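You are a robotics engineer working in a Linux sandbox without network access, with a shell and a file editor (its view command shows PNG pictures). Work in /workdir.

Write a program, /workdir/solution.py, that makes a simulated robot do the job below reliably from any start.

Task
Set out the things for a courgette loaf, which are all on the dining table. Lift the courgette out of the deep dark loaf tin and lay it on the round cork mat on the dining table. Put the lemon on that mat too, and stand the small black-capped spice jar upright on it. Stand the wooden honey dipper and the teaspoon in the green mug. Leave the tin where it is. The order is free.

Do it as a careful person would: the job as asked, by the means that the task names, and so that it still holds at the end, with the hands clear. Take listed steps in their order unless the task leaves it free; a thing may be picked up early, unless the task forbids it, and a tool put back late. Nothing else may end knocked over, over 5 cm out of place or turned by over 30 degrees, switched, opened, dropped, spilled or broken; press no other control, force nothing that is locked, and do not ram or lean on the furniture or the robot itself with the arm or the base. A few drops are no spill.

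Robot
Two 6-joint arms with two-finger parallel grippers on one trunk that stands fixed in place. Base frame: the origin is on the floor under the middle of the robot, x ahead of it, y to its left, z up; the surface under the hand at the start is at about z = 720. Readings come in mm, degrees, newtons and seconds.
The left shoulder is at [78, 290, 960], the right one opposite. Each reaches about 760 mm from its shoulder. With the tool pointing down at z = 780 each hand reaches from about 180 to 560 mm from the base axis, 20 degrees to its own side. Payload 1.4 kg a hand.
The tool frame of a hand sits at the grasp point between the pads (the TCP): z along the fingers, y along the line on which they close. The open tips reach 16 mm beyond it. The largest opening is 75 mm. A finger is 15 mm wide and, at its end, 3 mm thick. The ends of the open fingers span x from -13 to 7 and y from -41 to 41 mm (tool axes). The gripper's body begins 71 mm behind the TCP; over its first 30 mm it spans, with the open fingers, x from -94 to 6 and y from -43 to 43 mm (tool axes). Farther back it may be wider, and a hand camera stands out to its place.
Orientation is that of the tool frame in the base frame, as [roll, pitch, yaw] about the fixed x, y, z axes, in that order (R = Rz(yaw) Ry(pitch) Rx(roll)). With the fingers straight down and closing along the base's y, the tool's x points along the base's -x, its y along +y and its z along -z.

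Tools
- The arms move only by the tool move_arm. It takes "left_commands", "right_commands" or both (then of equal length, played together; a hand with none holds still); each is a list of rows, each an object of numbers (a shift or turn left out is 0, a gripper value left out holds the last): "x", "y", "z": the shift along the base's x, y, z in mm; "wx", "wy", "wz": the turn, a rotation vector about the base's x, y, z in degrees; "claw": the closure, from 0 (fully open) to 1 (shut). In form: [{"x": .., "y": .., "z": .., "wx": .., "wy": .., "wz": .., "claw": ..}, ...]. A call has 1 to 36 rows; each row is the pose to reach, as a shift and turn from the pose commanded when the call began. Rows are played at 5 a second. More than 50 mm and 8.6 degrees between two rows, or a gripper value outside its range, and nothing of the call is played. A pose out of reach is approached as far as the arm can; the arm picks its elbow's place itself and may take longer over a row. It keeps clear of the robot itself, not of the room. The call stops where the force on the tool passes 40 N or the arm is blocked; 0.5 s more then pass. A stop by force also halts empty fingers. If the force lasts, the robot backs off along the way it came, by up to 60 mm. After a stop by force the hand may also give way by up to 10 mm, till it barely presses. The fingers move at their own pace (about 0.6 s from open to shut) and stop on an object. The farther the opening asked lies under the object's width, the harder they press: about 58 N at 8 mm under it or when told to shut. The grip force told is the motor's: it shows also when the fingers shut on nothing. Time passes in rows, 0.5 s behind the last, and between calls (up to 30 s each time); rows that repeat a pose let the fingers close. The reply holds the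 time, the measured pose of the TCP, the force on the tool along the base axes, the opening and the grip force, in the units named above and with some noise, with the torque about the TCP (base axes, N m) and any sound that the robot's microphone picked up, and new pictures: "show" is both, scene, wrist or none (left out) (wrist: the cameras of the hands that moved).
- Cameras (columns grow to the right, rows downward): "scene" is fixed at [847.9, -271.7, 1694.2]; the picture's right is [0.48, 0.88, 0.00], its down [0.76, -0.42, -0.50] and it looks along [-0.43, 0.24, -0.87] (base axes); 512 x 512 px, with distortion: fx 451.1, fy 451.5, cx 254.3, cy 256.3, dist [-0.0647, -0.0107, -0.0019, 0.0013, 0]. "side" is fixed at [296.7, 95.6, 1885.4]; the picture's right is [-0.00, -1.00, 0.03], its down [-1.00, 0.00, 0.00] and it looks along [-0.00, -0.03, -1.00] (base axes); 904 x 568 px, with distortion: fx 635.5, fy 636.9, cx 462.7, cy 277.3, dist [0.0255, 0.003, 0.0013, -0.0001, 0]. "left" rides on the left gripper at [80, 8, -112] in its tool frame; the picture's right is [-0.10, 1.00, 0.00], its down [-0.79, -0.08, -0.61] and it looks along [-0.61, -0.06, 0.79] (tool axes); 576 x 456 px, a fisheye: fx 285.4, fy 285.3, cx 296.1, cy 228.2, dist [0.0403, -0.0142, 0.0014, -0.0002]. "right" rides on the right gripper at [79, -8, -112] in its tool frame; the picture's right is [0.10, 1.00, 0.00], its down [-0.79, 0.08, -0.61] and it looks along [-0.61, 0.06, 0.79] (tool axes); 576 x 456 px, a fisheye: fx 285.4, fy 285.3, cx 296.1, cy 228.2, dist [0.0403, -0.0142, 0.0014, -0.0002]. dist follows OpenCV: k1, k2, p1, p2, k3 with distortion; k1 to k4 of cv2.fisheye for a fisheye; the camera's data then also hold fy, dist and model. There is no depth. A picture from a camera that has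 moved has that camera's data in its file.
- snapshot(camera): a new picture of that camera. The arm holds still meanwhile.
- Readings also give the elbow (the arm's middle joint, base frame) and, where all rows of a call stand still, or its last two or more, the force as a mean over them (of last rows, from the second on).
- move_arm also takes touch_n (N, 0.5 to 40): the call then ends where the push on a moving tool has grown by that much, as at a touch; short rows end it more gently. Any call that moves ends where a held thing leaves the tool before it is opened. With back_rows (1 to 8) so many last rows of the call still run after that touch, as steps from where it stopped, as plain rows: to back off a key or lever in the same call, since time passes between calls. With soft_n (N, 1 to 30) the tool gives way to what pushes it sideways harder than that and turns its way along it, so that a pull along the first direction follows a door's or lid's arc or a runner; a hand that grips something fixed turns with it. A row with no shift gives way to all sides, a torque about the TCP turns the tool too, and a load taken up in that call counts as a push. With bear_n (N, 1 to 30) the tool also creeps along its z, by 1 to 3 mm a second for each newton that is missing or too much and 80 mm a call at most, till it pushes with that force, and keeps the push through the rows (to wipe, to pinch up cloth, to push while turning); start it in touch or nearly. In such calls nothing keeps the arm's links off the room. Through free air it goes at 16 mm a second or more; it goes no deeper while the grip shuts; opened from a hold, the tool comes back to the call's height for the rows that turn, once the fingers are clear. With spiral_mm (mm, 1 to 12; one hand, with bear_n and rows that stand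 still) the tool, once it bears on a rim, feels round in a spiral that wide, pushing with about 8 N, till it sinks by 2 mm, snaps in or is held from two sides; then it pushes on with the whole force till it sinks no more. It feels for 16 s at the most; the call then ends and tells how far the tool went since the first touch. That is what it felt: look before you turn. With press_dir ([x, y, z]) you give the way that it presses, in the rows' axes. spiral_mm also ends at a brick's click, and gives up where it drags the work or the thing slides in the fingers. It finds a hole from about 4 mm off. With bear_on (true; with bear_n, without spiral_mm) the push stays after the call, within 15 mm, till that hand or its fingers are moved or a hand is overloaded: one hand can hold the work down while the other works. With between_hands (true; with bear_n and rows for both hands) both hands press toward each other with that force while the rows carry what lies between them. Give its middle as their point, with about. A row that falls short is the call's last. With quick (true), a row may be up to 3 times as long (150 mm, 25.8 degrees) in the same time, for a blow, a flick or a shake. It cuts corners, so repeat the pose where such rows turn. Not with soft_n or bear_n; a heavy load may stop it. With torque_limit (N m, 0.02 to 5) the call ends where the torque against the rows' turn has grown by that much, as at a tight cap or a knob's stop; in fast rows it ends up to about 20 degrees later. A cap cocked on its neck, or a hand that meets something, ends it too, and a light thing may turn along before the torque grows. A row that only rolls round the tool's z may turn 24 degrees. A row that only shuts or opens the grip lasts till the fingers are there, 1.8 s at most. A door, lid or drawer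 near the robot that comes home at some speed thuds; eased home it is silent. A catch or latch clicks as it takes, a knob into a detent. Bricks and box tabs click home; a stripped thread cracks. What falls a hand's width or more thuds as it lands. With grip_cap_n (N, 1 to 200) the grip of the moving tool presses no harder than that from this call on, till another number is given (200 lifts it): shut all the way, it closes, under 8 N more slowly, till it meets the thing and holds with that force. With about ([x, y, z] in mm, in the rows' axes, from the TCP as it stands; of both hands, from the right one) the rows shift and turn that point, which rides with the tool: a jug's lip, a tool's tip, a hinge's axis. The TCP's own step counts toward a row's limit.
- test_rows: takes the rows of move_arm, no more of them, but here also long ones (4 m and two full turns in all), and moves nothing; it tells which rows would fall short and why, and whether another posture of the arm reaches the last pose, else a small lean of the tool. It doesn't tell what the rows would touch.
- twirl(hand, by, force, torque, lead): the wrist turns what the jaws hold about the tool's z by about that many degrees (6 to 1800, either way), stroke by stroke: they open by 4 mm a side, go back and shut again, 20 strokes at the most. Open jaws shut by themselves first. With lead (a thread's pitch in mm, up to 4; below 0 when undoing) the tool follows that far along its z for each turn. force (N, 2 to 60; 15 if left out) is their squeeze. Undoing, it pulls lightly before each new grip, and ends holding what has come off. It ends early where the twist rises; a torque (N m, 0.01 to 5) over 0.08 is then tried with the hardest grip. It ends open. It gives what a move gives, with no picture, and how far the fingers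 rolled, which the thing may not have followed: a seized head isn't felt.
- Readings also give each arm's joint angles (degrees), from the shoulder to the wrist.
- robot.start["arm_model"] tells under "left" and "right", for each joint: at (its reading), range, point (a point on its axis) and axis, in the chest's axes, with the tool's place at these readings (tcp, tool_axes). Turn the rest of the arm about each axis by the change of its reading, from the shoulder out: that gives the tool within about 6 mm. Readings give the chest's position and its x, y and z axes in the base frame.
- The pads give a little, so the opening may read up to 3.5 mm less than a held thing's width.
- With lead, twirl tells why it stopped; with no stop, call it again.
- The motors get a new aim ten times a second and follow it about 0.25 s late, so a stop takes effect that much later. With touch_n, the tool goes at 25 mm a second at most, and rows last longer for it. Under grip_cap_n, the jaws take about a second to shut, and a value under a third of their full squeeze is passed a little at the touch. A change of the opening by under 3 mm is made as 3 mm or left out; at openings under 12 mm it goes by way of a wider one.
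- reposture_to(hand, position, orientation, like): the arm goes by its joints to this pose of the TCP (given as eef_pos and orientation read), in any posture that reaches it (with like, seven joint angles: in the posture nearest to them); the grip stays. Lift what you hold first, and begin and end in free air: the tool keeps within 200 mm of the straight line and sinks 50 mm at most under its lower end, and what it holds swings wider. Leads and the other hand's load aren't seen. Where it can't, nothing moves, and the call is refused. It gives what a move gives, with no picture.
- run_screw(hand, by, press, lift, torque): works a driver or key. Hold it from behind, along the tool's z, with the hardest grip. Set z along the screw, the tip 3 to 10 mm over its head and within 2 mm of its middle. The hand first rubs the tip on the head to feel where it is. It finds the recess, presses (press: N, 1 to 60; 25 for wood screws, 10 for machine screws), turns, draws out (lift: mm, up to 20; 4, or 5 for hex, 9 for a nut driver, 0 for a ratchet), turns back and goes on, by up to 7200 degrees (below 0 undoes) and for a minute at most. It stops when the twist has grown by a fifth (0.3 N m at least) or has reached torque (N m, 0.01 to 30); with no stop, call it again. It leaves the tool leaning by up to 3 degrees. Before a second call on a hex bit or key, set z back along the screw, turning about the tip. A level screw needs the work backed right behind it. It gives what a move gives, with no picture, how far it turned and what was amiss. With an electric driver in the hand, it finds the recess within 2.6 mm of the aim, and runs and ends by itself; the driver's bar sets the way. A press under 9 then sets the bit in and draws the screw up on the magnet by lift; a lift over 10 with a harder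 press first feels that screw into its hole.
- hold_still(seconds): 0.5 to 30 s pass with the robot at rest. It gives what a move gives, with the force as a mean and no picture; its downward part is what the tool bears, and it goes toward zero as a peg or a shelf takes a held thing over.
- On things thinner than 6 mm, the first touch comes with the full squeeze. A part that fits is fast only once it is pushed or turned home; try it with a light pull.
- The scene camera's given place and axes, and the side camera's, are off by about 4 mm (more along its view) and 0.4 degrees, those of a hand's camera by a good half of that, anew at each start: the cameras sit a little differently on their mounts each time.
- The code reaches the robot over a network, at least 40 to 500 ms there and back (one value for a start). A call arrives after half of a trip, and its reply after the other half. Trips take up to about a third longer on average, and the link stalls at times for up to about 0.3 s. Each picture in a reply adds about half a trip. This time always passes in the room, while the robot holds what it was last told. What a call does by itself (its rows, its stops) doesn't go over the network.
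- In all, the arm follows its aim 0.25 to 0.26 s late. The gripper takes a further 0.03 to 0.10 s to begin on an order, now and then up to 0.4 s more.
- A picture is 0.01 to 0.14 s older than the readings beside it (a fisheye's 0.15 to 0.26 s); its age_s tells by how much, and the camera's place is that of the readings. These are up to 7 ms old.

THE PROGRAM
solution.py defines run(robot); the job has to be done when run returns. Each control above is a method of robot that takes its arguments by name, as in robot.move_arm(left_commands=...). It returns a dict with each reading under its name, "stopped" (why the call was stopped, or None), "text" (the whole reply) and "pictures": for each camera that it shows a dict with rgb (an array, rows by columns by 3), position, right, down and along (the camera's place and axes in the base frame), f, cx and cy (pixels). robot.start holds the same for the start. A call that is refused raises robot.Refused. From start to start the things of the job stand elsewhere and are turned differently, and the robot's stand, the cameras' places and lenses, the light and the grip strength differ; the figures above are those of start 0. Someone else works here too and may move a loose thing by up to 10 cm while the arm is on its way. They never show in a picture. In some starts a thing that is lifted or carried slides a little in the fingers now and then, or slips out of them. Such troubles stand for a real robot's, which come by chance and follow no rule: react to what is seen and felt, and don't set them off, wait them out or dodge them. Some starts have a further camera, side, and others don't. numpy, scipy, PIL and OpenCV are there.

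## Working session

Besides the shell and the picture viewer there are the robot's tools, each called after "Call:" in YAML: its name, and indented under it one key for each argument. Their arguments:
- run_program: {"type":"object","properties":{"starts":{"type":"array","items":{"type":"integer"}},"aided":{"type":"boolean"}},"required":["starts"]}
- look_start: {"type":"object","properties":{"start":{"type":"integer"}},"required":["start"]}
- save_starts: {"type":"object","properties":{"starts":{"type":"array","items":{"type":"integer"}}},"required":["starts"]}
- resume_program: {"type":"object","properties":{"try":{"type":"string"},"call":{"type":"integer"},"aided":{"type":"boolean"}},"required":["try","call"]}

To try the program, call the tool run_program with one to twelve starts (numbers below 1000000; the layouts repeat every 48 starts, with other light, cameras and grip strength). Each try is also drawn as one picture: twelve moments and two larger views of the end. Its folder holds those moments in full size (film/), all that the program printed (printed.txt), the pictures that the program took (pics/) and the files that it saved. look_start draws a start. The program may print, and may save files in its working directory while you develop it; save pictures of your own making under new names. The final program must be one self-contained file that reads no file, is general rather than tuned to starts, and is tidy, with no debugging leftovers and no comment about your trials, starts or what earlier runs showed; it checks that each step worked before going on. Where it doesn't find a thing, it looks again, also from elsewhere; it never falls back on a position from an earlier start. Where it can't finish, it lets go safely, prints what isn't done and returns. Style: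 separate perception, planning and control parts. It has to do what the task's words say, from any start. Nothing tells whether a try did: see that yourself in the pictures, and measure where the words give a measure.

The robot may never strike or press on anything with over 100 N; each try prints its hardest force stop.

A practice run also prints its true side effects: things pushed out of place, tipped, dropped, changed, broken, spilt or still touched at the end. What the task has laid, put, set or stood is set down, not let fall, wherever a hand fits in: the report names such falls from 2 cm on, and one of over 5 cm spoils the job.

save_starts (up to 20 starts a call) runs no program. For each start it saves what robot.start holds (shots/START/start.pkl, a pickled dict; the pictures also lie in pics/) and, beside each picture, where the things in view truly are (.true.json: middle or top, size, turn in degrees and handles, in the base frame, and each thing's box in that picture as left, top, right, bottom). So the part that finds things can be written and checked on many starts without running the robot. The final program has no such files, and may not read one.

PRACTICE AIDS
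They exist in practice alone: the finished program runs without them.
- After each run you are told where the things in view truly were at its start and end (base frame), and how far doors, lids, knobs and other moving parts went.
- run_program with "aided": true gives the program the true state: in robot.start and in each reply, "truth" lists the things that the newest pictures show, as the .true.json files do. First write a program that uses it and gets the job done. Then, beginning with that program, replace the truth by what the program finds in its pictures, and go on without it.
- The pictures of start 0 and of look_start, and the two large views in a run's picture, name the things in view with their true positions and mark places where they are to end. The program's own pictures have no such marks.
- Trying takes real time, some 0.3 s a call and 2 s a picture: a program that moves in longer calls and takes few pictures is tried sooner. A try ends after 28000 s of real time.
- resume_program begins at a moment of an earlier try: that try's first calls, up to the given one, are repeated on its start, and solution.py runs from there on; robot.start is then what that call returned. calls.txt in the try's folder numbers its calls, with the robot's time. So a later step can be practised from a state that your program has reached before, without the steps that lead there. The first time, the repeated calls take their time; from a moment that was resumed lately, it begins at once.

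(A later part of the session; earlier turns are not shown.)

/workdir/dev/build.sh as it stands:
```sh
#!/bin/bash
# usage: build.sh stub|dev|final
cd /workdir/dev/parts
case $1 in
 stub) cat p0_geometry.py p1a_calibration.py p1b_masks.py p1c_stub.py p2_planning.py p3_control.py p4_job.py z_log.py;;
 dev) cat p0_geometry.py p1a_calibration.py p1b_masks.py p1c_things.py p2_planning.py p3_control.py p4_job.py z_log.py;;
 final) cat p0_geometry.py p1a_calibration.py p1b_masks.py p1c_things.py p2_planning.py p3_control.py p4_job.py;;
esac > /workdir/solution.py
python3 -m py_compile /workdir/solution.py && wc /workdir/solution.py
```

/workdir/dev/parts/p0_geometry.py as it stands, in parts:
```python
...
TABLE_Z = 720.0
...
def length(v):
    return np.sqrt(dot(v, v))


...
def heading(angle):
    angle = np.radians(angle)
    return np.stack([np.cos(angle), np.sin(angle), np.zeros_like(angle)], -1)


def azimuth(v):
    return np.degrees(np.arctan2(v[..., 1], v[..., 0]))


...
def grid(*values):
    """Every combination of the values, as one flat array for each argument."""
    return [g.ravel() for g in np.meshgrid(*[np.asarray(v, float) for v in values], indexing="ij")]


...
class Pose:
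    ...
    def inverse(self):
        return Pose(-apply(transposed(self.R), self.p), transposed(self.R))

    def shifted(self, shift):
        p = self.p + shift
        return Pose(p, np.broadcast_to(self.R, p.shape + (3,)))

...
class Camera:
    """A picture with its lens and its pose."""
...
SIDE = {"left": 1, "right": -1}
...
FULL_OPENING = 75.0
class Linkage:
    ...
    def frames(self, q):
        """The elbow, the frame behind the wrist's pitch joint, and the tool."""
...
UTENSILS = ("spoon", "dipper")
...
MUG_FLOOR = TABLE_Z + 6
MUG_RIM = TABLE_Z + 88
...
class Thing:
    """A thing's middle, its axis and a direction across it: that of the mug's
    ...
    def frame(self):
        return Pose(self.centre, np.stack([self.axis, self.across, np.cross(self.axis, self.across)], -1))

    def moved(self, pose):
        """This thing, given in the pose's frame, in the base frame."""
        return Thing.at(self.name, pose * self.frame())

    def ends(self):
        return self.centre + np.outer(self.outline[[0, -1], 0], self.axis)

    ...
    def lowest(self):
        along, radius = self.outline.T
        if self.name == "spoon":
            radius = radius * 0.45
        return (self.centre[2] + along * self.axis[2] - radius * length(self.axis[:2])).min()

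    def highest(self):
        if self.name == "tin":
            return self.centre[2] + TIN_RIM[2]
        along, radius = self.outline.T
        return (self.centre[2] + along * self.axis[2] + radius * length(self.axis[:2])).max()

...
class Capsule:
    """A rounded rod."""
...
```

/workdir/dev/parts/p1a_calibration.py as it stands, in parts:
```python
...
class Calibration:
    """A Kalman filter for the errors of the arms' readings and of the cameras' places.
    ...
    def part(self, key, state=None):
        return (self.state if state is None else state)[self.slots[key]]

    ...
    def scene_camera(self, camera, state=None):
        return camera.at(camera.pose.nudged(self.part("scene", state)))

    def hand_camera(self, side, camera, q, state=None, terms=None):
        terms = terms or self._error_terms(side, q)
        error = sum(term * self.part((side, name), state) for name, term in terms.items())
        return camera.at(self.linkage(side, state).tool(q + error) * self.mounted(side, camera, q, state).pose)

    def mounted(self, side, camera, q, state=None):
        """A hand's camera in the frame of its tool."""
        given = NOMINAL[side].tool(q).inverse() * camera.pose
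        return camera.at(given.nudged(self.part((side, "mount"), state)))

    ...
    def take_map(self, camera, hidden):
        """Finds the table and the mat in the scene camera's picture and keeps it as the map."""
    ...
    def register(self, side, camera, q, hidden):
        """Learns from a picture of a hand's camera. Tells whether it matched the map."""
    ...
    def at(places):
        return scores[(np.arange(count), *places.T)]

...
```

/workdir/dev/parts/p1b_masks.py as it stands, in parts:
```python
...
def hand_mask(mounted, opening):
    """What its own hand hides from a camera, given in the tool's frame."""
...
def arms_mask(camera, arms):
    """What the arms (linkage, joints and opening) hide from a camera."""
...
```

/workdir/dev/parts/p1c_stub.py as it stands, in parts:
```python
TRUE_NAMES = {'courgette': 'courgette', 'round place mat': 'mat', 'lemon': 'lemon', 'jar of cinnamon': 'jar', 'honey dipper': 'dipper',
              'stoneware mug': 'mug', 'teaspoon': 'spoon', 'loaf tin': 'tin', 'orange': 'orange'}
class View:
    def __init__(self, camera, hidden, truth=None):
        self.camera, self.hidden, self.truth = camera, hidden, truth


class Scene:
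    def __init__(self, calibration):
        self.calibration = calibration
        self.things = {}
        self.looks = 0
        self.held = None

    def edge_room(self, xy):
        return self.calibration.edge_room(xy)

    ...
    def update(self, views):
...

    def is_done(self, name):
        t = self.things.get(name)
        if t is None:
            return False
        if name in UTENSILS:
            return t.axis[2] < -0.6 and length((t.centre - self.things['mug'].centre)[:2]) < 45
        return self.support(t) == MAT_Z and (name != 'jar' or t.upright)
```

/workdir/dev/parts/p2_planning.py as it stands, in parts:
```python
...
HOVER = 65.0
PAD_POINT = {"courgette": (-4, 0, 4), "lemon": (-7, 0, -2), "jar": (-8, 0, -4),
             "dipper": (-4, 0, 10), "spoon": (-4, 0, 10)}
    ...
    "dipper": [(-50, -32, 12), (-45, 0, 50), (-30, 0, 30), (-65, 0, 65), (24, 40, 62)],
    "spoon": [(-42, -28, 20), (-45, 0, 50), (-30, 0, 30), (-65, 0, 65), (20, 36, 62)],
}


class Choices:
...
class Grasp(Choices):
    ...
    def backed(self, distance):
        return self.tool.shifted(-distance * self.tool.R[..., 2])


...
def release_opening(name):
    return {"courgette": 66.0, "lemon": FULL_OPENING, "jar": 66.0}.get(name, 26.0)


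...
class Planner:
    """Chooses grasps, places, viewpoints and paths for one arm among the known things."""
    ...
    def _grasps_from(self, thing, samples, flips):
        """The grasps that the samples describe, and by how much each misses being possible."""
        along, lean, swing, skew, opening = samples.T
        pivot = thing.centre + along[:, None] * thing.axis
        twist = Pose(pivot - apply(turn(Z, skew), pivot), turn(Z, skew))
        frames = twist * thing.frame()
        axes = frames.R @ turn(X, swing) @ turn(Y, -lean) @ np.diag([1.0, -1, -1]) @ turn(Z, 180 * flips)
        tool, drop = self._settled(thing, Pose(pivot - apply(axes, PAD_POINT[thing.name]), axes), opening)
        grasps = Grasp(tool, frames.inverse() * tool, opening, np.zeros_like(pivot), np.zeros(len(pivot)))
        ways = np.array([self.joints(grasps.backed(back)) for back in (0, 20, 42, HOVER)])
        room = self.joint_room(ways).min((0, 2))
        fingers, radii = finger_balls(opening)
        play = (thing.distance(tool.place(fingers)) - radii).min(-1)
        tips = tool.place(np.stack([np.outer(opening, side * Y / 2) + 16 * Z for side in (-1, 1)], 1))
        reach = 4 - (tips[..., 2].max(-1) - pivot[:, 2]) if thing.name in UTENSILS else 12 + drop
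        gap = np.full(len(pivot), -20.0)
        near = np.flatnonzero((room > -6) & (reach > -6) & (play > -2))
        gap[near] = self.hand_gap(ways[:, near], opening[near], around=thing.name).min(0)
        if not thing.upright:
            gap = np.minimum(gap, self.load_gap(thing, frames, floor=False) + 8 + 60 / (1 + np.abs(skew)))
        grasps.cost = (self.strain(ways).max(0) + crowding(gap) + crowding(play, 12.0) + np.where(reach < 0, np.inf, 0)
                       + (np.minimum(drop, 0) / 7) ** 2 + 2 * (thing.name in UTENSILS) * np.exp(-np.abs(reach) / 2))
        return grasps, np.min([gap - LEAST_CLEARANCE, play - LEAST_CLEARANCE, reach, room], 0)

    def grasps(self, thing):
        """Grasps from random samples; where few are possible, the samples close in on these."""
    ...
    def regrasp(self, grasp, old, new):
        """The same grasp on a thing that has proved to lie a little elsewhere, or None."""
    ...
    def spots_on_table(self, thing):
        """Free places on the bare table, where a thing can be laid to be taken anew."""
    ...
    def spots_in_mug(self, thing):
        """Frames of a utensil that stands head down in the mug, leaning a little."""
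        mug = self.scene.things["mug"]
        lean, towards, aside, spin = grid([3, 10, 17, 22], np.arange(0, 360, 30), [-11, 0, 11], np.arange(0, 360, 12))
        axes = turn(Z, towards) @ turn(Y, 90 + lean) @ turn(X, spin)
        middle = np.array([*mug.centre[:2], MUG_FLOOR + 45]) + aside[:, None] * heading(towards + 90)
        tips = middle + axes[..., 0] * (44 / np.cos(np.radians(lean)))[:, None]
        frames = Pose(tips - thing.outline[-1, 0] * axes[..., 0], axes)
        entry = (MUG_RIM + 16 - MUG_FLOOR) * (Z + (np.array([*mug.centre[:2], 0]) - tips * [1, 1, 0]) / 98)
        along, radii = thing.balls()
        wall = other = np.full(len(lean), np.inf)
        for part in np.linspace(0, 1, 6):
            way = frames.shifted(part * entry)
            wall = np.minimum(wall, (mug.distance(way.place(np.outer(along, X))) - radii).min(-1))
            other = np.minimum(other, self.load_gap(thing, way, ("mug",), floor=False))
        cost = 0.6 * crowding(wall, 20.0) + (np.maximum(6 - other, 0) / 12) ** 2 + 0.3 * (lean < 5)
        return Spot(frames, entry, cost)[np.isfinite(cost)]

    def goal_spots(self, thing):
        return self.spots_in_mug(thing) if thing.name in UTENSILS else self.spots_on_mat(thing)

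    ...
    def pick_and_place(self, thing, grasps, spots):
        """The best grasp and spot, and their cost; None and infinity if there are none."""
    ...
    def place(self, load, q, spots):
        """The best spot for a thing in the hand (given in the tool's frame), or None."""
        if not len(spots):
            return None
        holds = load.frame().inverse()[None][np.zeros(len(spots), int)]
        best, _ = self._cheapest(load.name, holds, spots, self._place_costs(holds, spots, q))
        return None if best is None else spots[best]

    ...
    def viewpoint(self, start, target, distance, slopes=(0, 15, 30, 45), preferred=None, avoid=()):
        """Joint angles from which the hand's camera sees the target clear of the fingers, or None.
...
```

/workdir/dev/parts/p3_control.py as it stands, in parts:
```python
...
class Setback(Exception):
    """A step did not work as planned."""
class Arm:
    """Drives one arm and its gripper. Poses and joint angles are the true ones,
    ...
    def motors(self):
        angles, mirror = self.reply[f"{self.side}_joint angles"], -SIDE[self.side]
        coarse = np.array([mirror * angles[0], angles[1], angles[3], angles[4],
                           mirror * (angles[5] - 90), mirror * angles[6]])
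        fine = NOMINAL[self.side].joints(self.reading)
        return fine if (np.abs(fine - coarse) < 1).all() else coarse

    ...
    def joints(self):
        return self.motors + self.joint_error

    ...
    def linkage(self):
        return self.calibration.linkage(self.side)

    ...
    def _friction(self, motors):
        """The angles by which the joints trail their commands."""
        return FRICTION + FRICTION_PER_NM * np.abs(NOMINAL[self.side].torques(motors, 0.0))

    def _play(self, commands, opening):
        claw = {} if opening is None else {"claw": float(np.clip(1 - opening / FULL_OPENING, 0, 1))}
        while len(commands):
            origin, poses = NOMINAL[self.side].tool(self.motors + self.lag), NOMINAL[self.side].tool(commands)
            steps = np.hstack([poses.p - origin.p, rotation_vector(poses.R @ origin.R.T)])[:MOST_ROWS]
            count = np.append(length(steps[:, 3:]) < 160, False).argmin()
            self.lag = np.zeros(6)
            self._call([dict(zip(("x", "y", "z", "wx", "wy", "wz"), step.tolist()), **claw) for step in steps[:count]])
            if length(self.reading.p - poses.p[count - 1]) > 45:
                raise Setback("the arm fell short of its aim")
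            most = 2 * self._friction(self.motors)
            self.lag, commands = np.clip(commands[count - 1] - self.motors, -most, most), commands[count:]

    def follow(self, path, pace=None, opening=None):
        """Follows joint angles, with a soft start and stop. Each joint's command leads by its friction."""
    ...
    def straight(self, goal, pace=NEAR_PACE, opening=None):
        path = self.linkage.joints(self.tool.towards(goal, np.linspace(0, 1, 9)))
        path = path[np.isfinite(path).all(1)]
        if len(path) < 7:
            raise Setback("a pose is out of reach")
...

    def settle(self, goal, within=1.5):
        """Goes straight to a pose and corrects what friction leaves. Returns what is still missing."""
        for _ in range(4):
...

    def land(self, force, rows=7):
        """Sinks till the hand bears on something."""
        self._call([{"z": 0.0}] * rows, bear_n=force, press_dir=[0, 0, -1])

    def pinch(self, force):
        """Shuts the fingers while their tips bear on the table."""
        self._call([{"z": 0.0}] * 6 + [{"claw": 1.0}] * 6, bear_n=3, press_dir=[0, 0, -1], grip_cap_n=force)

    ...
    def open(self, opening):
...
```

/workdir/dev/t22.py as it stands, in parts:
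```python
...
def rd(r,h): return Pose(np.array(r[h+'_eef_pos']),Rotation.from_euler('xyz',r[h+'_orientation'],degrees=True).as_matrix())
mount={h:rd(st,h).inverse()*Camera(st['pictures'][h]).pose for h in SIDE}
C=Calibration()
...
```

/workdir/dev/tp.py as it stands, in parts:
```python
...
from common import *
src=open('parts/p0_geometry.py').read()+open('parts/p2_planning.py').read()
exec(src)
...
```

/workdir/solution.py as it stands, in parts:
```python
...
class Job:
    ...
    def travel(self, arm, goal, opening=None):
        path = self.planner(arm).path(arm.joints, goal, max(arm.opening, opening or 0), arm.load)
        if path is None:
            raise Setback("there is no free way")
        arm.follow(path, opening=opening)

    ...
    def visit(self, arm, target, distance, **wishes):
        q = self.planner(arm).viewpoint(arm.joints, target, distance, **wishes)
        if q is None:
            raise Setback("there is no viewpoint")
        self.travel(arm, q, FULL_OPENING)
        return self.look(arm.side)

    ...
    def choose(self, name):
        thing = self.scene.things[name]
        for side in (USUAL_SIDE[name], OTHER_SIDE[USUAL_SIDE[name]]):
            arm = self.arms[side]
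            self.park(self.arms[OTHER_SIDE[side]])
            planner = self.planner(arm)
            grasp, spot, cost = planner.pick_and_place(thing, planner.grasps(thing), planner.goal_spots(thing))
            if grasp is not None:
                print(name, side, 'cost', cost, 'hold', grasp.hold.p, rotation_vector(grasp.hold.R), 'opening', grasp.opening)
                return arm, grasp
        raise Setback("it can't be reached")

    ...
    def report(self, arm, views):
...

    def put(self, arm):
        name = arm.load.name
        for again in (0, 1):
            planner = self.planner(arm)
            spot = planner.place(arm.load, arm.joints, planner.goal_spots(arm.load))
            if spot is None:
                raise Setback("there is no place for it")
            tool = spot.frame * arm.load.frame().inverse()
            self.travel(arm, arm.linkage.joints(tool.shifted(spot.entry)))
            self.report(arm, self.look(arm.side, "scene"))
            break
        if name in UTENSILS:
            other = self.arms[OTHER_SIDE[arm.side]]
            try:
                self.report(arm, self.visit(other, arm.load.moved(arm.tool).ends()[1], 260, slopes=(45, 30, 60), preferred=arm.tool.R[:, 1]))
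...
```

View /workdir/dev/a.png

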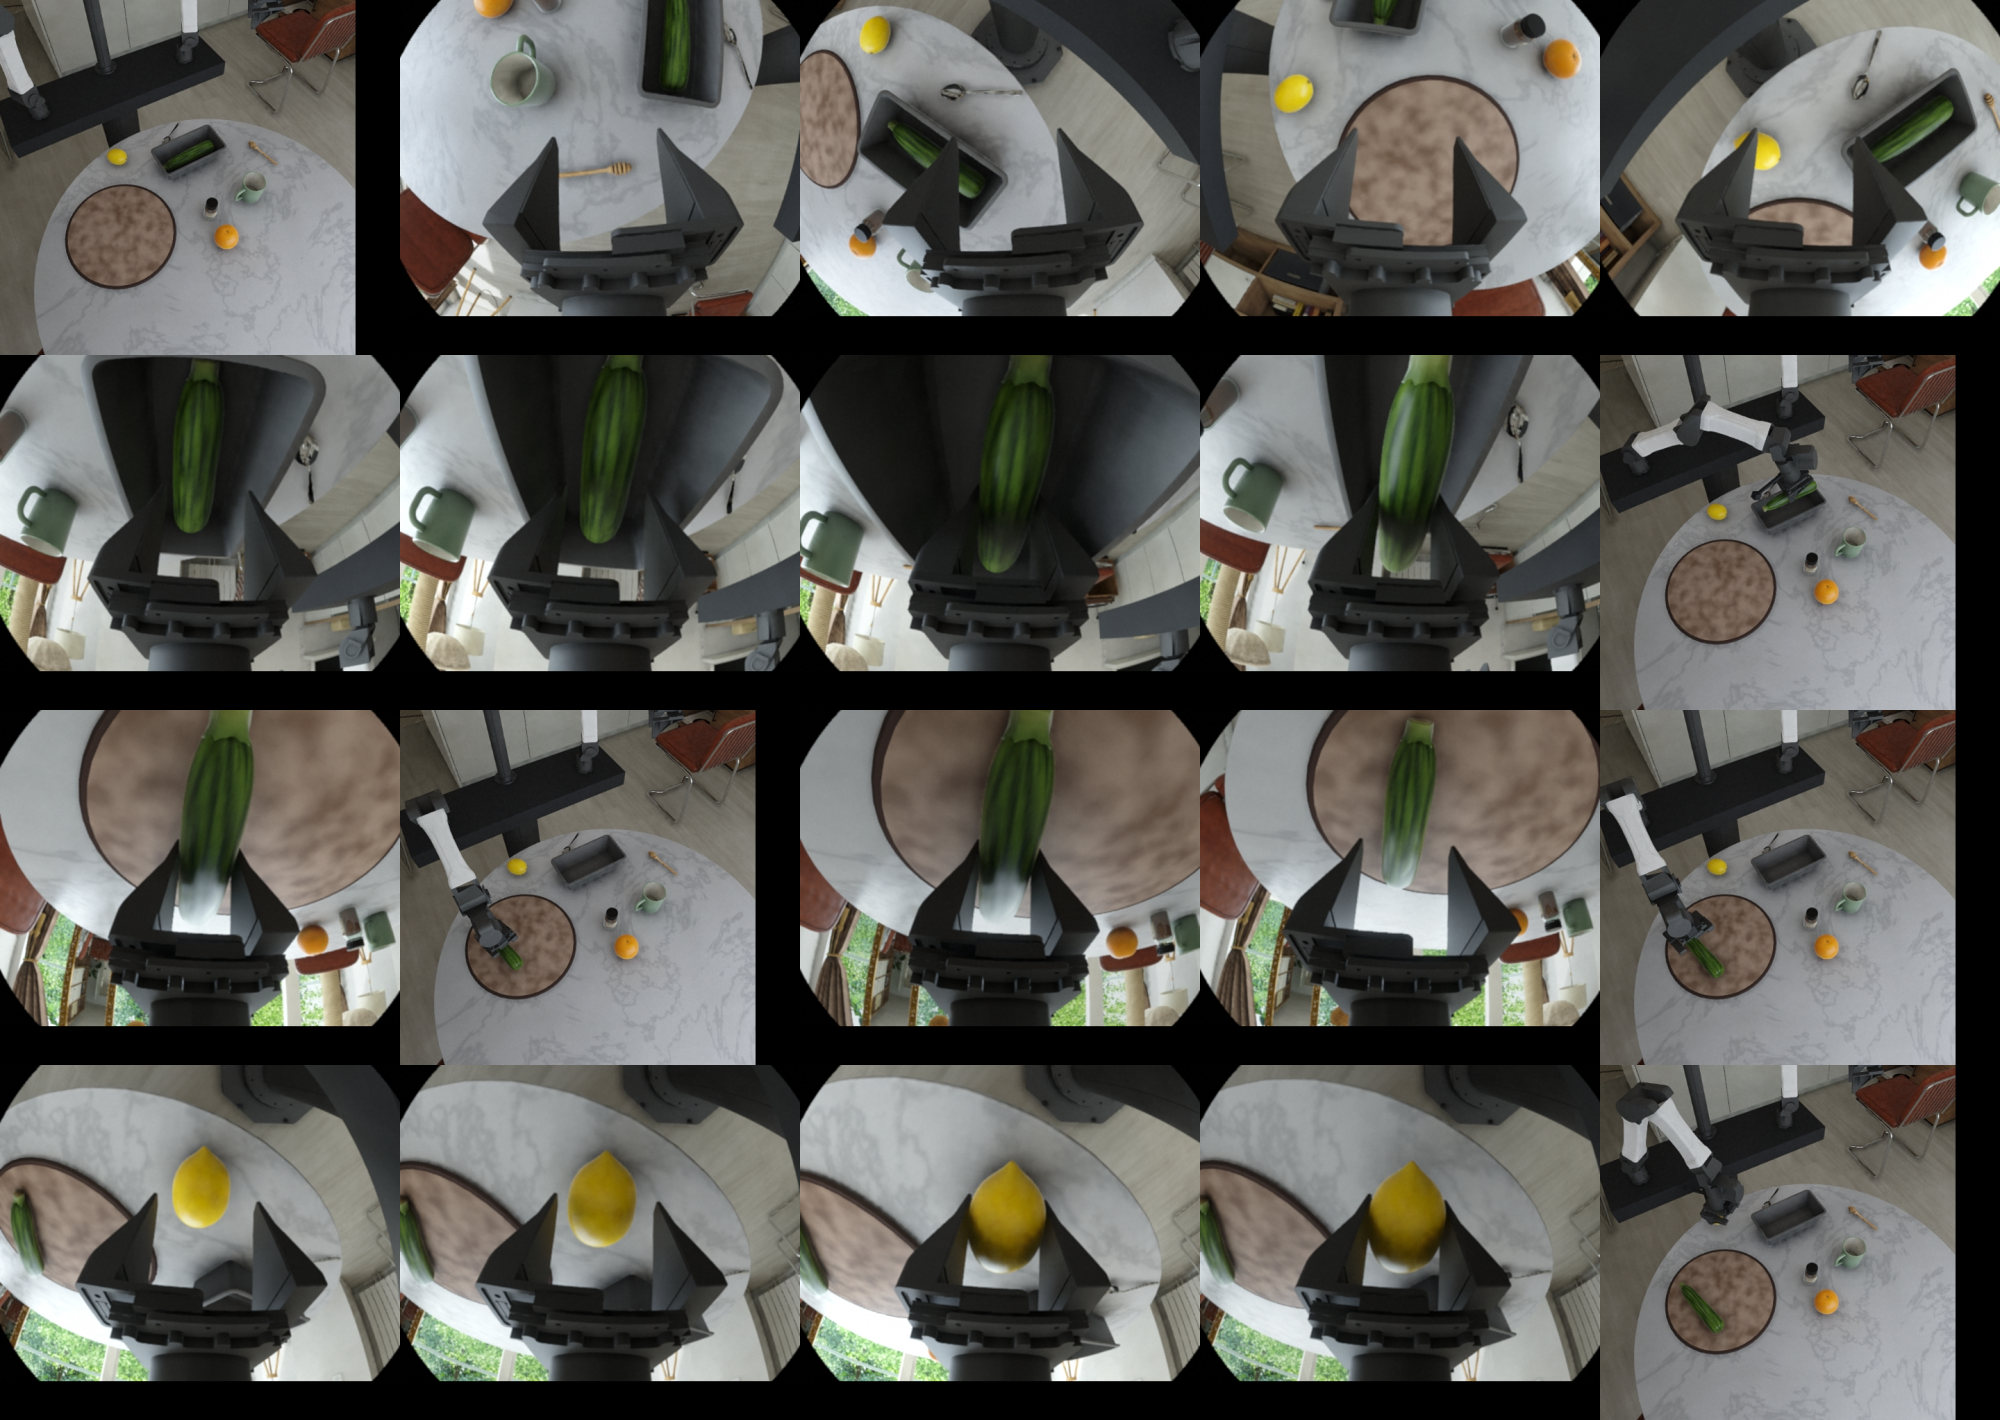

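```bash
cd /workdir/dev; python3 - <<'E'
import re
p='parts/p2_planning.py'; s=open(p).read()
s=s.replace('''    "spoon": [(-42, -28, 20), (-45, 0, 50), (-30, 0, 30), (-65, 0, 65), (20, 36, 62)],
}''','''    "spoon": [(-42, -28, 20), (-45, 0, 50), (-30, 0, 30), (-65, 0, 65), (20, 36, 62)],
}
# Behind this place the spoon's handle lies too flat on the table to be pinched.
SPOON_ARCH = -36.0''')
s=s.replace('''        gap = np.full(len(pivot), -20.0)
        near =''','''        if thing.name == "spoon":
            reach = np.minimum(reach, 0.6 * ((tips.mean(1) - thing.centre) @ thing.axis - SPOON_ARCH))
        gap = np.full(len(pivot), -20.0)
        near =''')
s=s.replace('''                       + (np.minimum(drop, 0) / 7) ** 2 + 2 * (thing.name in UTENSILS) * np.exp(-np.abs(reach) / 2))
''','''                       + (np.minimum(drop, 0) / 7) ** 2)
        if thing.name in UTENSILS:
            head_hidden = grasps.hold.R[:, 0, 0] < 0
            grasps.cost += 2 * np.exp(-np.abs(reach) / 2) + 1.5 * head_hidden
''')
s=s.replace('''        lean, towards, aside, spin = grid([3, 10, 17, 22], np.arange(0, 360, 30), [-11, 0, 11], np.arange(0, 360, 12))
''','''        lean, towards, aside, spin, above = grid([3, 10, 17, 22], np.arange(0, 360, 30), [-11, 0, 11],
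                                                 np.arange(0, 360, 15), [1, 11])
''')
s=s.replace('''        tips = middle + axes[..., 0] * (44 / np.cos(np.radians(lean)))[:, None]''','''        tips = middle + axes[..., 0] * ((45 - above) / np.cos(np.radians(lean)))[:, None]''')
s=s.replace('''        entry = (MUG_RIM + 16 - MUG_FLOOR) * (Z + (np.array([*mug.centre[:2], 0]) - tips * [1, 1, 0]) / 98)
''','''        entry = np.array([*mug.centre[:2], MUG_RIM + 17]) - tips
''')
s=s.replace('''(np.maximum(6 - other, 0) / 12) ** 2 + 0.3 * (lean < 5)''','''(np.maximum(6 - other, 0) / 12) ** 2 + 0.3 * (lean < 5) + above / 12''')
open(p,'w').write(s)

p='parts/p3_control.py'; s=open(p).read()
a=s.index('    def land(self'); b=s.index('    def pinch(self')
s=s[:a]+'''    def land(self, goal):
        """Sinks through a pose till what the hand holds bears it up. Tells whether it did."""
        for depth in (9.0, 18.0):
            self.straight(goal.shifted(-depth * Z))
            if self.tool.p[2] > goal.p[2] - depth + 4:
                self.relax()
                return True
        return False

    def relax(self):
        """Takes back what the command lies beyond the arm."""
        self._play(self.motors[None], None)

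'''+s[b:]
s=s.replace('''            most = 2 * self._friction(self.motors)
''','''            most = self._friction(self.motors) + 1.5
''')
open(p,'w').write(s)

p='parts/p1c_stub.py'; s=open(p).read()
s=s.replace('''    def is_done(self''','''    def fit_load(self, load, tool, views):
        shift = np.append(self.calibration.part("mat") - self.mat0, 0)
        for t in [t for v in views for t in v.truth if TRUE_NAMES[t['name']] == load.name][:1]:
            centre = (np.array(t['centre']) + shift - tool.p) @ tool.R
            if length(centre - load.centre) > 70:
                return None
            return replace(load, centre=centre * [1, 0, 1] + load.centre * [0, 1, 0])
        return load

    def is_done(self''')
s=s.replace("def __init__(self, camera, hidden, truth=None):\n        self.camera, self.hidden, self.truth = camera, hidden, truth","def __init__(self, camera, hidden):\n        self.camera, self.hidden, self.truth = camera, hidden, _TRUTH[0]")
s=s.replace("        self.held = None\n","        self.held = None\n        self.start = _START[0]['truth']\n        self.mat0 = np.array([t for t in self.start if 'mat' in t['name']][0]['centre'][:2])\n")
open(p,'w').write(s)
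E
cat > parts/p4_job.py <<'E'


# ----------------------------------------------------------------------------
# The job
# ----------------------------------------------------------------------------

USUAL_SIDE = {"courgette": "right", "lemon": "right", "jar": "right", "spoon": "left", "dipper": "left"}
OTHER_SIDE = {"left": "right", "right": "left"}
GRIP_FORCE = {"courgette": 35, "lemon": 30, "jar": 35, "spoon": 60, "dipper": 60}
HELD_WIDTH = {"courgette": (28, 52), "lemon": (42, 70), "jar": (30, 52), "spoon": (0.4, 16), "dipper": (3, 16)}
MASS = {"courgette": 0.25, "lemon": 0.11, "jar": 0.1, "spoon": 0.02, "dipper": 0.02}
SURVEY = {"left": [(540, 260), (400, 60), (270, 200)], "right": [(500, -160), (470, 60), (270, -20)]}
PARKED = np.array([60.0, -5, 95, 80, 0, 0])


class Job:
    def __init__(self, robot):
        self.robot = robot
        self.calibration = Calibration()
        self.arms = {side: Arm(robot, side, self.calibration) for side in SIDE}
        self.scene = Scene(self.calibration)

    def view(self, name):
        camera = Camera(self.robot.snapshot(camera=name)["pictures"][name])
        others = [(arm.linkage, arm.joints, arm.opening) for arm in self.arms.values() if arm.side != name]
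        if name == "scene":
            hidden = arms_mask(self.calibration.scene_camera(camera), others)
            if self.calibration.map is None:
                self.calibration.take_map(camera, hidden)
            return View(self.calibration.scene_camera(camera), hidden)
        arm = self.arms[name]
        hidden = (hand_mask(self.calibration.mounted(name, camera, arm.motors), arm.opening)
                  | arms_mask(self.calibration.hand_camera(name, camera, arm.motors), others))
        self.calibration.register(name, camera, arm.motors, hidden)
        return View(self.calibration.hand_camera(name, camera, arm.motors), hidden)

    def look(self, *names):
        views = [self.view(name) for name in names]
        self.scene.update(views)
        return views

    def planner(self, arm):
        other = self.arms[OTHER_SIDE[arm.side]]
        elbow, wrist, tool = other.linkage.frames(other.joints)
        parts = [Capsule(other.linkage.base.p, elbow, 60), Capsule(elbow, wrist.p, 60),
                 Capsule(wrist.p, tool.p, 60), Capsule(*tool.place(np.array([[-75.0, 0, -90], [80, 0, -120]])), 45)]
        return Planner(arm.linkage, arm.joint_error, self.scene, parts)

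    def travel(self, arm, goal, opening=None):
        path = self.planner(arm).path(arm.joints, goal, max(arm.opening, opening or 0), arm.load)
        if path is None:
            raise Setback("there is no free way")
        arm.follow(path, opening=opening)

    def park(self, arm):
        goal = PARKED * [SIDE[arm.side], 1, 1, 1, 1, 1]
        if length(goal - arm.motors) > 5:
            self.travel(arm, goal + arm.joint_error, FULL_OPENING)

    def visit(self, arm, target, distance, **wishes):
        q = self.planner(arm).viewpoint(arm.joints, target, distance, **wishes)
        if q is None:
            raise Setback("there is no viewpoint")
        self.park(self.arms[OTHER_SIDE[arm.side]])
        self.travel(arm, q, FULL_OPENING)
        return self.look(arm.side)

    def survey(self):
        for arm in self.arms.values():
            self.park(arm)
        self.look("scene")
        for arm in self.arms.values():
            self.park(self.arms[OTHER_SIDE[arm.side]])
            for xy in SURVEY[arm.side]:
                self.visit(arm, np.array([*xy, TABLE_Z]), 340)

    def choose(self, name):
        """An arm and a grasp that get the thing to its goal, else one that gets it to a better place."""
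        thing = self.scene.things[name]
        for spots in (Planner.goal_spots, Planner.spots_on_table):
            for side in (USUAL_SIDE[name], OTHER_SIDE[USUAL_SIDE[name]]):
                self.park(self.arms[OTHER_SIDE[side]])
                planner = self.planner(self.arms[side])
                grasp, _, _ = planner.pick_and_place(thing, planner.grasps(thing), spots(planner, thing))
                if grasp is not None:
                    return self.arms[side], grasp
        raise Setback("it can't be reached")

    def aim_anew(self, arm, name, grasp):
        """Looks at the thing from where the hand is and adapts the grasp to what is seen."""
        before = self.scene.things[name]
        self.look(arm.side)
        seen = self.scene.things.get(name)
        if seen is None or length(seen.ends() - before.ends()).max() > 18:
            raise Setback("it isn't where it was")
        grasp = self.planner(arm).regrasp(grasp, before, seen)
        if grasp is None:
            raise Setback("there is no room for the hand")
        return grasp

    def take(self, arm, name, grasp):
        self.travel(arm, arm.linkage.joints(grasp.backed(HOVER)), grasp.opening)
        grasp = self.aim_anew(arm, name, grasp)
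        arm.settle(grasp.backed(30), 2.5)
        grasp = self.aim_anew(arm, name, grasp)
        above = 5 * Z * (name in UTENSILS)
        arm.settle(grasp.tool.shifted(above), 2.5)
        grasp = self.aim_anew(arm, name, grasp)
        if length(grasp.tool.p + above - arm.tool.p) > 4:
            arm.settle(grasp.tool.shifted(above), 2.5)
        (arm.pinch if name in UTENSILS else arm.grip)(GRIP_FORCE[name])
        planned = Thing.at(name, grasp.hold.inverse())
        drift = (grasp.tool.p - arm.tool.p) @ arm.tool.R * [1, 0, 1]
        if not self.holds(arm, name):
            raise Setback("the fingers didn't get it")
        arm.load = replace(planned, centre=planned.centre + drift)
        self.scene.held = name
        del self.scene.things[name]
        self.calibration.load[arm.side] = MASS[name]
        arm.settle(arm.tool.shifted(grasp.lift), 6)
        self.check_load(arm)

    @staticmethod
    def holds(arm, name):
        return HELD_WIDTH[name][0] < arm.opening < HELD_WIDTH[name][1]

    def check_load(self, arm):
        """Makes sure that the thing is still in the hand, and finds how it sits there."""
        views = self.look(arm.side, "scene")
        load = self.holds(arm, arm.load.name) and self.scene.fit_load(arm.load, arm.tool, views)
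        if not load:
            self.unload(arm)
            raise Setback("it slipped from the fingers")
        arm.load = load

    def unload(self, arm):
        arm.load = self.scene.held = None
        self.calibration.load[arm.side] = 0.0

    def put(self, arm):
        name = arm.load.name
        planner = self.planner(arm)
        spot = planner.place(arm.load, arm.joints, planner.goal_spots(arm.load))
        in_mug = spot is not None and name in UTENSILS
        if spot is None:
            spot = planner.place(arm.load, arm.joints, planner.spots_on_table(arm.load))
        if spot is None:
            raise Setback("there is no place for it")
        self.travel(arm, arm.linkage.joints((spot.frame * arm.load.frame().inverse()).shifted(spot.entry)))
        self.check_load(arm)
        tool = spot.frame * arm.load.frame().inverse()
        if in_mug:
            arm.settle(tool.shifted(spot.entry), 2.5)
            arm.straight(tool.shifted(0.6 * spot.entry))
            self.check_load(arm)
            arm.settle(tool, 2.5)
        else:
            arm.settle(tool.shifted(8 * Z), 3)
            arm.land(tool)
        self.scene.things[name] = arm.load.moved(arm.tool)
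        self.unload(arm)
        tool = arm.tool
        arm.open(release_opening(name))
        arm.straight(tool.shifted(-HOVER * tool.R[:, 2]))
        self.look(arm.side, "scene")

    def recover(self, arm):
        if arm.load is not None and not self.holds(arm, arm.load.name):
            self.unload(arm)
        if arm.load is not None:
            try:
                self.check_load(arm)
                return self.put(arm)
            except Setback:
                self.unload(arm)
        if arm.opening < 20:
            arm.open(26)
        arm.straight(arm.tool.shifted(-30 * arm.tool.R[:, 2]))
        self.look(arm.side, "scene")

    def run(self):
        self.survey()
        for _ in range(2):
            for name in USUAL_SIDE:
                for _ in range(3):
                    arm = None
                    try:
                        if not self.scene.is_done(name):
                            arm, grasp = self.choose(name)
                            self.take(arm, name, grasp)
                            self.put(arm)
                    except Setback:
                        if arm is None:
                            break
                        self.recover(arm)
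        for arm in self.arms.values():
            self.park(arm)
        self.look("scene")
        print("not done:", [name for name in USUAL_SIDE if not self.scene.is_done(name)])


def run(robot):
    Job(robot).run()
E
cat > parts/z_log.py <<'E'


import pickle, time, functools, traceback
np.set_printoptions(precision=1, suppress=True, linewidth=200)
_plain_run, _plain_view, _LOG = run, Job.view, []
_TRUTH, _CALLS, _START, _LINES, _JOB, _NEW = [None, 0], [], [None], [], [None], {}
_NAMES = {'courgette': 'courgette', 'round place mat': 'mat', 'lemon': 'lemon', 'jar of cinnamon': 'jar', 'honey dipper': 'dipper',
          'stoneware mug': 'mug', 'teaspoon': 'spoon', 'loaf tin': 'tin', 'orange': 'orange'}


def _log(*words, loud=False):
    line = f'c{_TRUTH[1]} v{len(_LOG) - 1} ' + ' '.join(str(round(w, 1) if isinstance(w, float) else w) for w in words)
    _LINES.append(line)
    if loud:
        print(line[:160])


def _logged_view(self, name):
    _JOB[0] = self
    view = _plain_view(self, name)
    camera = view.camera
    _LOG.append(dict(name=name, rgb=camera.rgb, p=camera.pose.p, R=camera.pose.R, focal=camera.focal, middle=camera.middle, dist=camera.dist,
                     fisheye=camera.fisheye, hidden=np.packbits(view.hidden), truth=_TRUTH[0], look=self.scene.looks, call=_TRUTH[1],
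                     mat=self.calibration.part('mat').copy(), table=self.calibration.part('table').copy(), registered=_NEW.pop('registered', None),
                     things={n: dict(vars(t)) for n, t in self.scene.things.items()},
                     arms={s: dict(q=a.joints, base=self.calibration.part((s, 'base')).copy(), opening=a.opening,
                                   load=a.load and dict(vars(a.load))) for s, a in self.arms.items()}))
    _NEW.update({_NAMES[t['name']]: (len(_LOG), t) for t in _TRUTH[0] or []})
    return view


Job.view = _logged_view


def _after(cls, name, report):
    plain = getattr(cls, name)

    @functools.wraps(plain)
    def hooked(self, *a, **k):
        result = plain(self, *a, **k)
        report(self, result, *a, **k)
        return result
    setattr(cls, name, hooked)


def _true(name):
    """The newest truth in the calibration's frame."""
    if name in _NEW and _NEW[name][0] >= len(_LOG) - 1:
        t = _NEW[name][1]
        mat = [t for t in _START[0]['truth'] if 'mat' in t['name']][0]['centre'][:2]
        return t, np.array(t['centre']) + np.append(_JOB[0].calibration.part('mat') - mat, 0)
    return None, None


def _load_report(job, _, arm):
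    t, centre = _true(arm.load.name)
    th = arm.load.moved(arm.tool)
    _log('  load', arm.load.name, arm.load.centre, arm.load.axis * 100, 'width', arm.opening, 'z', th.lowest(), th.highest(),
         *(('| off', (centre - th.centre) @ arm.tool.R, 'yaw', t['yaw'], float(azimuth(th.axis)), 'tilt', t['tilt'],
            float(np.degrees(np.arcsin(th.axis[2]))), t['foot_top_z']) if t else ()))


def _things_report(job, _, *names):
    words = []
    for name, th in job.scene.things.items():
        t, centre = _true(name)
        if t and name != 'mat':
            off = centre - th.centre - (19.5 * heading(t['yaw']) if name == 'mug' else 0)
            yaw = 0 if name in ('jar', 'orange') else float(t['yaw'] - azimuth(th.across if name == 'mug' else th.axis) + 180) % 360 - 180
            if name in ('tin', 'lemon'):
                yaw = (yaw + 90) % 180 - 90
            if length(off) > 4 or abs(yaw) > 5:
                words += [name, off, round(yaw)]
    _log('  look', *names, 'missing', [n for n in list(USUAL_SIDE) + ['mug', 'tin', 'orange'] if n not in job.scene.things and n != job.scene.held], *words)


_after(Calibration, 'register', lambda c, ok, *a: _NEW.update(registered=ok) or ok or _log('  no registration'))
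_after(Arm, 'settle', lambda arm, miss, *a: _log('  miss', miss))
_after(Arm, 'land', lambda arm, ok, goal: _log('  landed', ok, arm.tool.p - goal.p, arm.reply[arm.side + '_contact_force']))
for _n in ('grip', 'pinch'):
    _after(Arm, _n, lambda arm, *a: _log('  gripped', arm.opening, arm.reply[arm.side + '_finger_force']))
_after(Planner, 'pick_and_place', lambda p, r, thing, g, s: _log(thing.name, p.linkage.side, 'grasps', len(g), 'spots', len(s), 'cost', float(r[2]),
       *(() if r[0] is None else ('hold', r[0].hold.p, 'axis', r[0].hold.R[0] * 100, 'open', float(r[0].opening)))))
_after(Planner, 'place', lambda p, r, load, q, s: _log('  place', len(s), *(('none',) if r is None else (r.frame.p, r.frame.R[:, 0] * 100))))
_after(Job, 'check_load', _load_report)
_after(Job, 'look', _things_report)
Setback.__init__ = lambda self, why: (Exception.__init__(self, why), _log('SETBACK', why, loud=True))[0]


class _Spy:
    def __init__(self, robot):
        self._robot = robot

    def __getattr__(self, key):
        value = getattr(self._robot, key)
        if key not in ('snapshot', 'move_arm', 'hold_still'):
            return value

        def call(**arguments):
            reply = value(**arguments)
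            _TRUTH[1] += 1
            _CALLS.append((key, arguments, {k: ({c: {a: b for a, b in p.items() if a != 'rgb'} for c, p in v.items()} if k == 'pictures' and v else v) for k, v in reply.items()}))
            if key == 'snapshot':
                _TRUTH[0] = reply.get('truth')
            for line in reply.get('text', '').splitlines():
                if key != 'snapshot' and not line.startswith(('left', 'right', 'time_s', 'chest', 'truth')):
                    _log('  says', line[:300])
            return reply
        return call


def run(robot):
    began = time.process_time()
    _START[0] = robot.start
    try:
        _plain_run(_Spy(robot))
    except Exception:
        _log(traceback.format_exc())
        print(traceback.format_exc()[-400:])
    finally:
        print('calls', _TRUTH[1], 'views', len(_LOG), 'cpu', round(time.process_time() - began))
        open('log.txt', 'w').write('\n'.join(_LINES) + '\n')
        pickle.dump((robot.start, _CALLS), open('calls.pkl', 'wb'))
        pickle.dump(_LOG, open('views.pkl', 'wb'))
E
./build.sh stub; cat tp.py; df -h /workdir | tail -1; du -sh ../runs
```

```text
 1721  9364 82474 /workdir/solution.py
import sys,time
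from common import *
src=open('parts/p0_geometry.py').read()+open('parts/p2_planning.py').read()
exec(src)
np.set_printoptions(precision=0,suppress=True,linewidth=200)
NAMES={'courgette':'courgette','lemon':'lemon','honey dipper':'dipper','teaspoon':'spoon'}
class Sc:
    looks=0
    def __init__(s,t):
        s.things={}
        for k,n in NAMES.items(): s.things[n]=lying(n,t[k]['centre'],t[k]['yaw'],724 if n=='courgette' else 720)
        c=np.array(t['loaf tin']['centre']); s.things['tin']=lying('tin',c,-90.)
        s.tc=c[:2]+[359,-110]
        s.things['orange']=standing('orange',c[:2]+[330,-60])
        s.things['mat']=standing('mat',t['round place mat']['centre']); s.things['jar']=standing('jar',t['jar of cinnamon']['centre'])
        m=t['stoneware mug']; s.things['mug']=standing('mug',np.array(m['centre'])-19.5*heading(m['yaw']),m['yaw'])
    def in_tin(s,t): return (np.abs((t.centre-s.things['tin'].centre)@s.things['tin'].frame().R)[:2]<[115,55]).all()
    def support(s,t): return 724 if s.in_tin(t) else 726 if length((t.centre-s.things['mat'].centre)[:2])<180 else 720
    def edge_room(s,xy): return 567-length(xy-s.tc)
if __name__=='__main__':
  for s in eval(sys.argv[1]):
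    sc=Sc(truth(s)); line='%2d'%s; t0=time.time()
    for n,side in (('courgette','right'),('lemon','right'),('jar','right'),('spoon','left'),('dipper','left')):
      for h in (side,'left' if side=='right' else 'right'):
        P=Planner(NOMINAL[h],np.zeros(6),sc); th=sc.things[n]; G=P.grasps(th)
        g,sp,c=P.pick_and_place(th,G,P.goal_spots(th))
        if g is None: line+=' | %s%s NONE g%d %.1f'%(n[:3],h[0],len(G),G.cost.min(initial=99)); continue
        a=g.hold.R[0]; skew=np.degrees(np.arcsin(g.tool.R[:,1]@th.axis))
        line+=' | %s %4.1f(%4.1f)'%(n[:3],c,g.cost)
        if abs(skew)>10: line+=' SK%.0f'%skew
        if n in UTENSILS: line+=' a%4.0f s%3.0f'%(np.degrees(np.arctan2(a[0],a[2])),g.hold.p[0])
        sc.things[n]=Thing.at(n,sp.frame)
        if n in UTENSILS:
            m=sc.things['mug'].centre; d=-unit(sp.frame.R[:,0]*[1,1,0]); ax=-unit(Z+.5*d); tip=m*[1,1,0]+728*Z-12*d
            sc.things[n]=Thing(n,tip-70*ax,ax,np.cross(Z,d))
        break
    print(line,'%.0fs'%(time.time()-t0),flush=True)
/dev/vda        252G  2.8G   79G   4% /
987M	../runs
```

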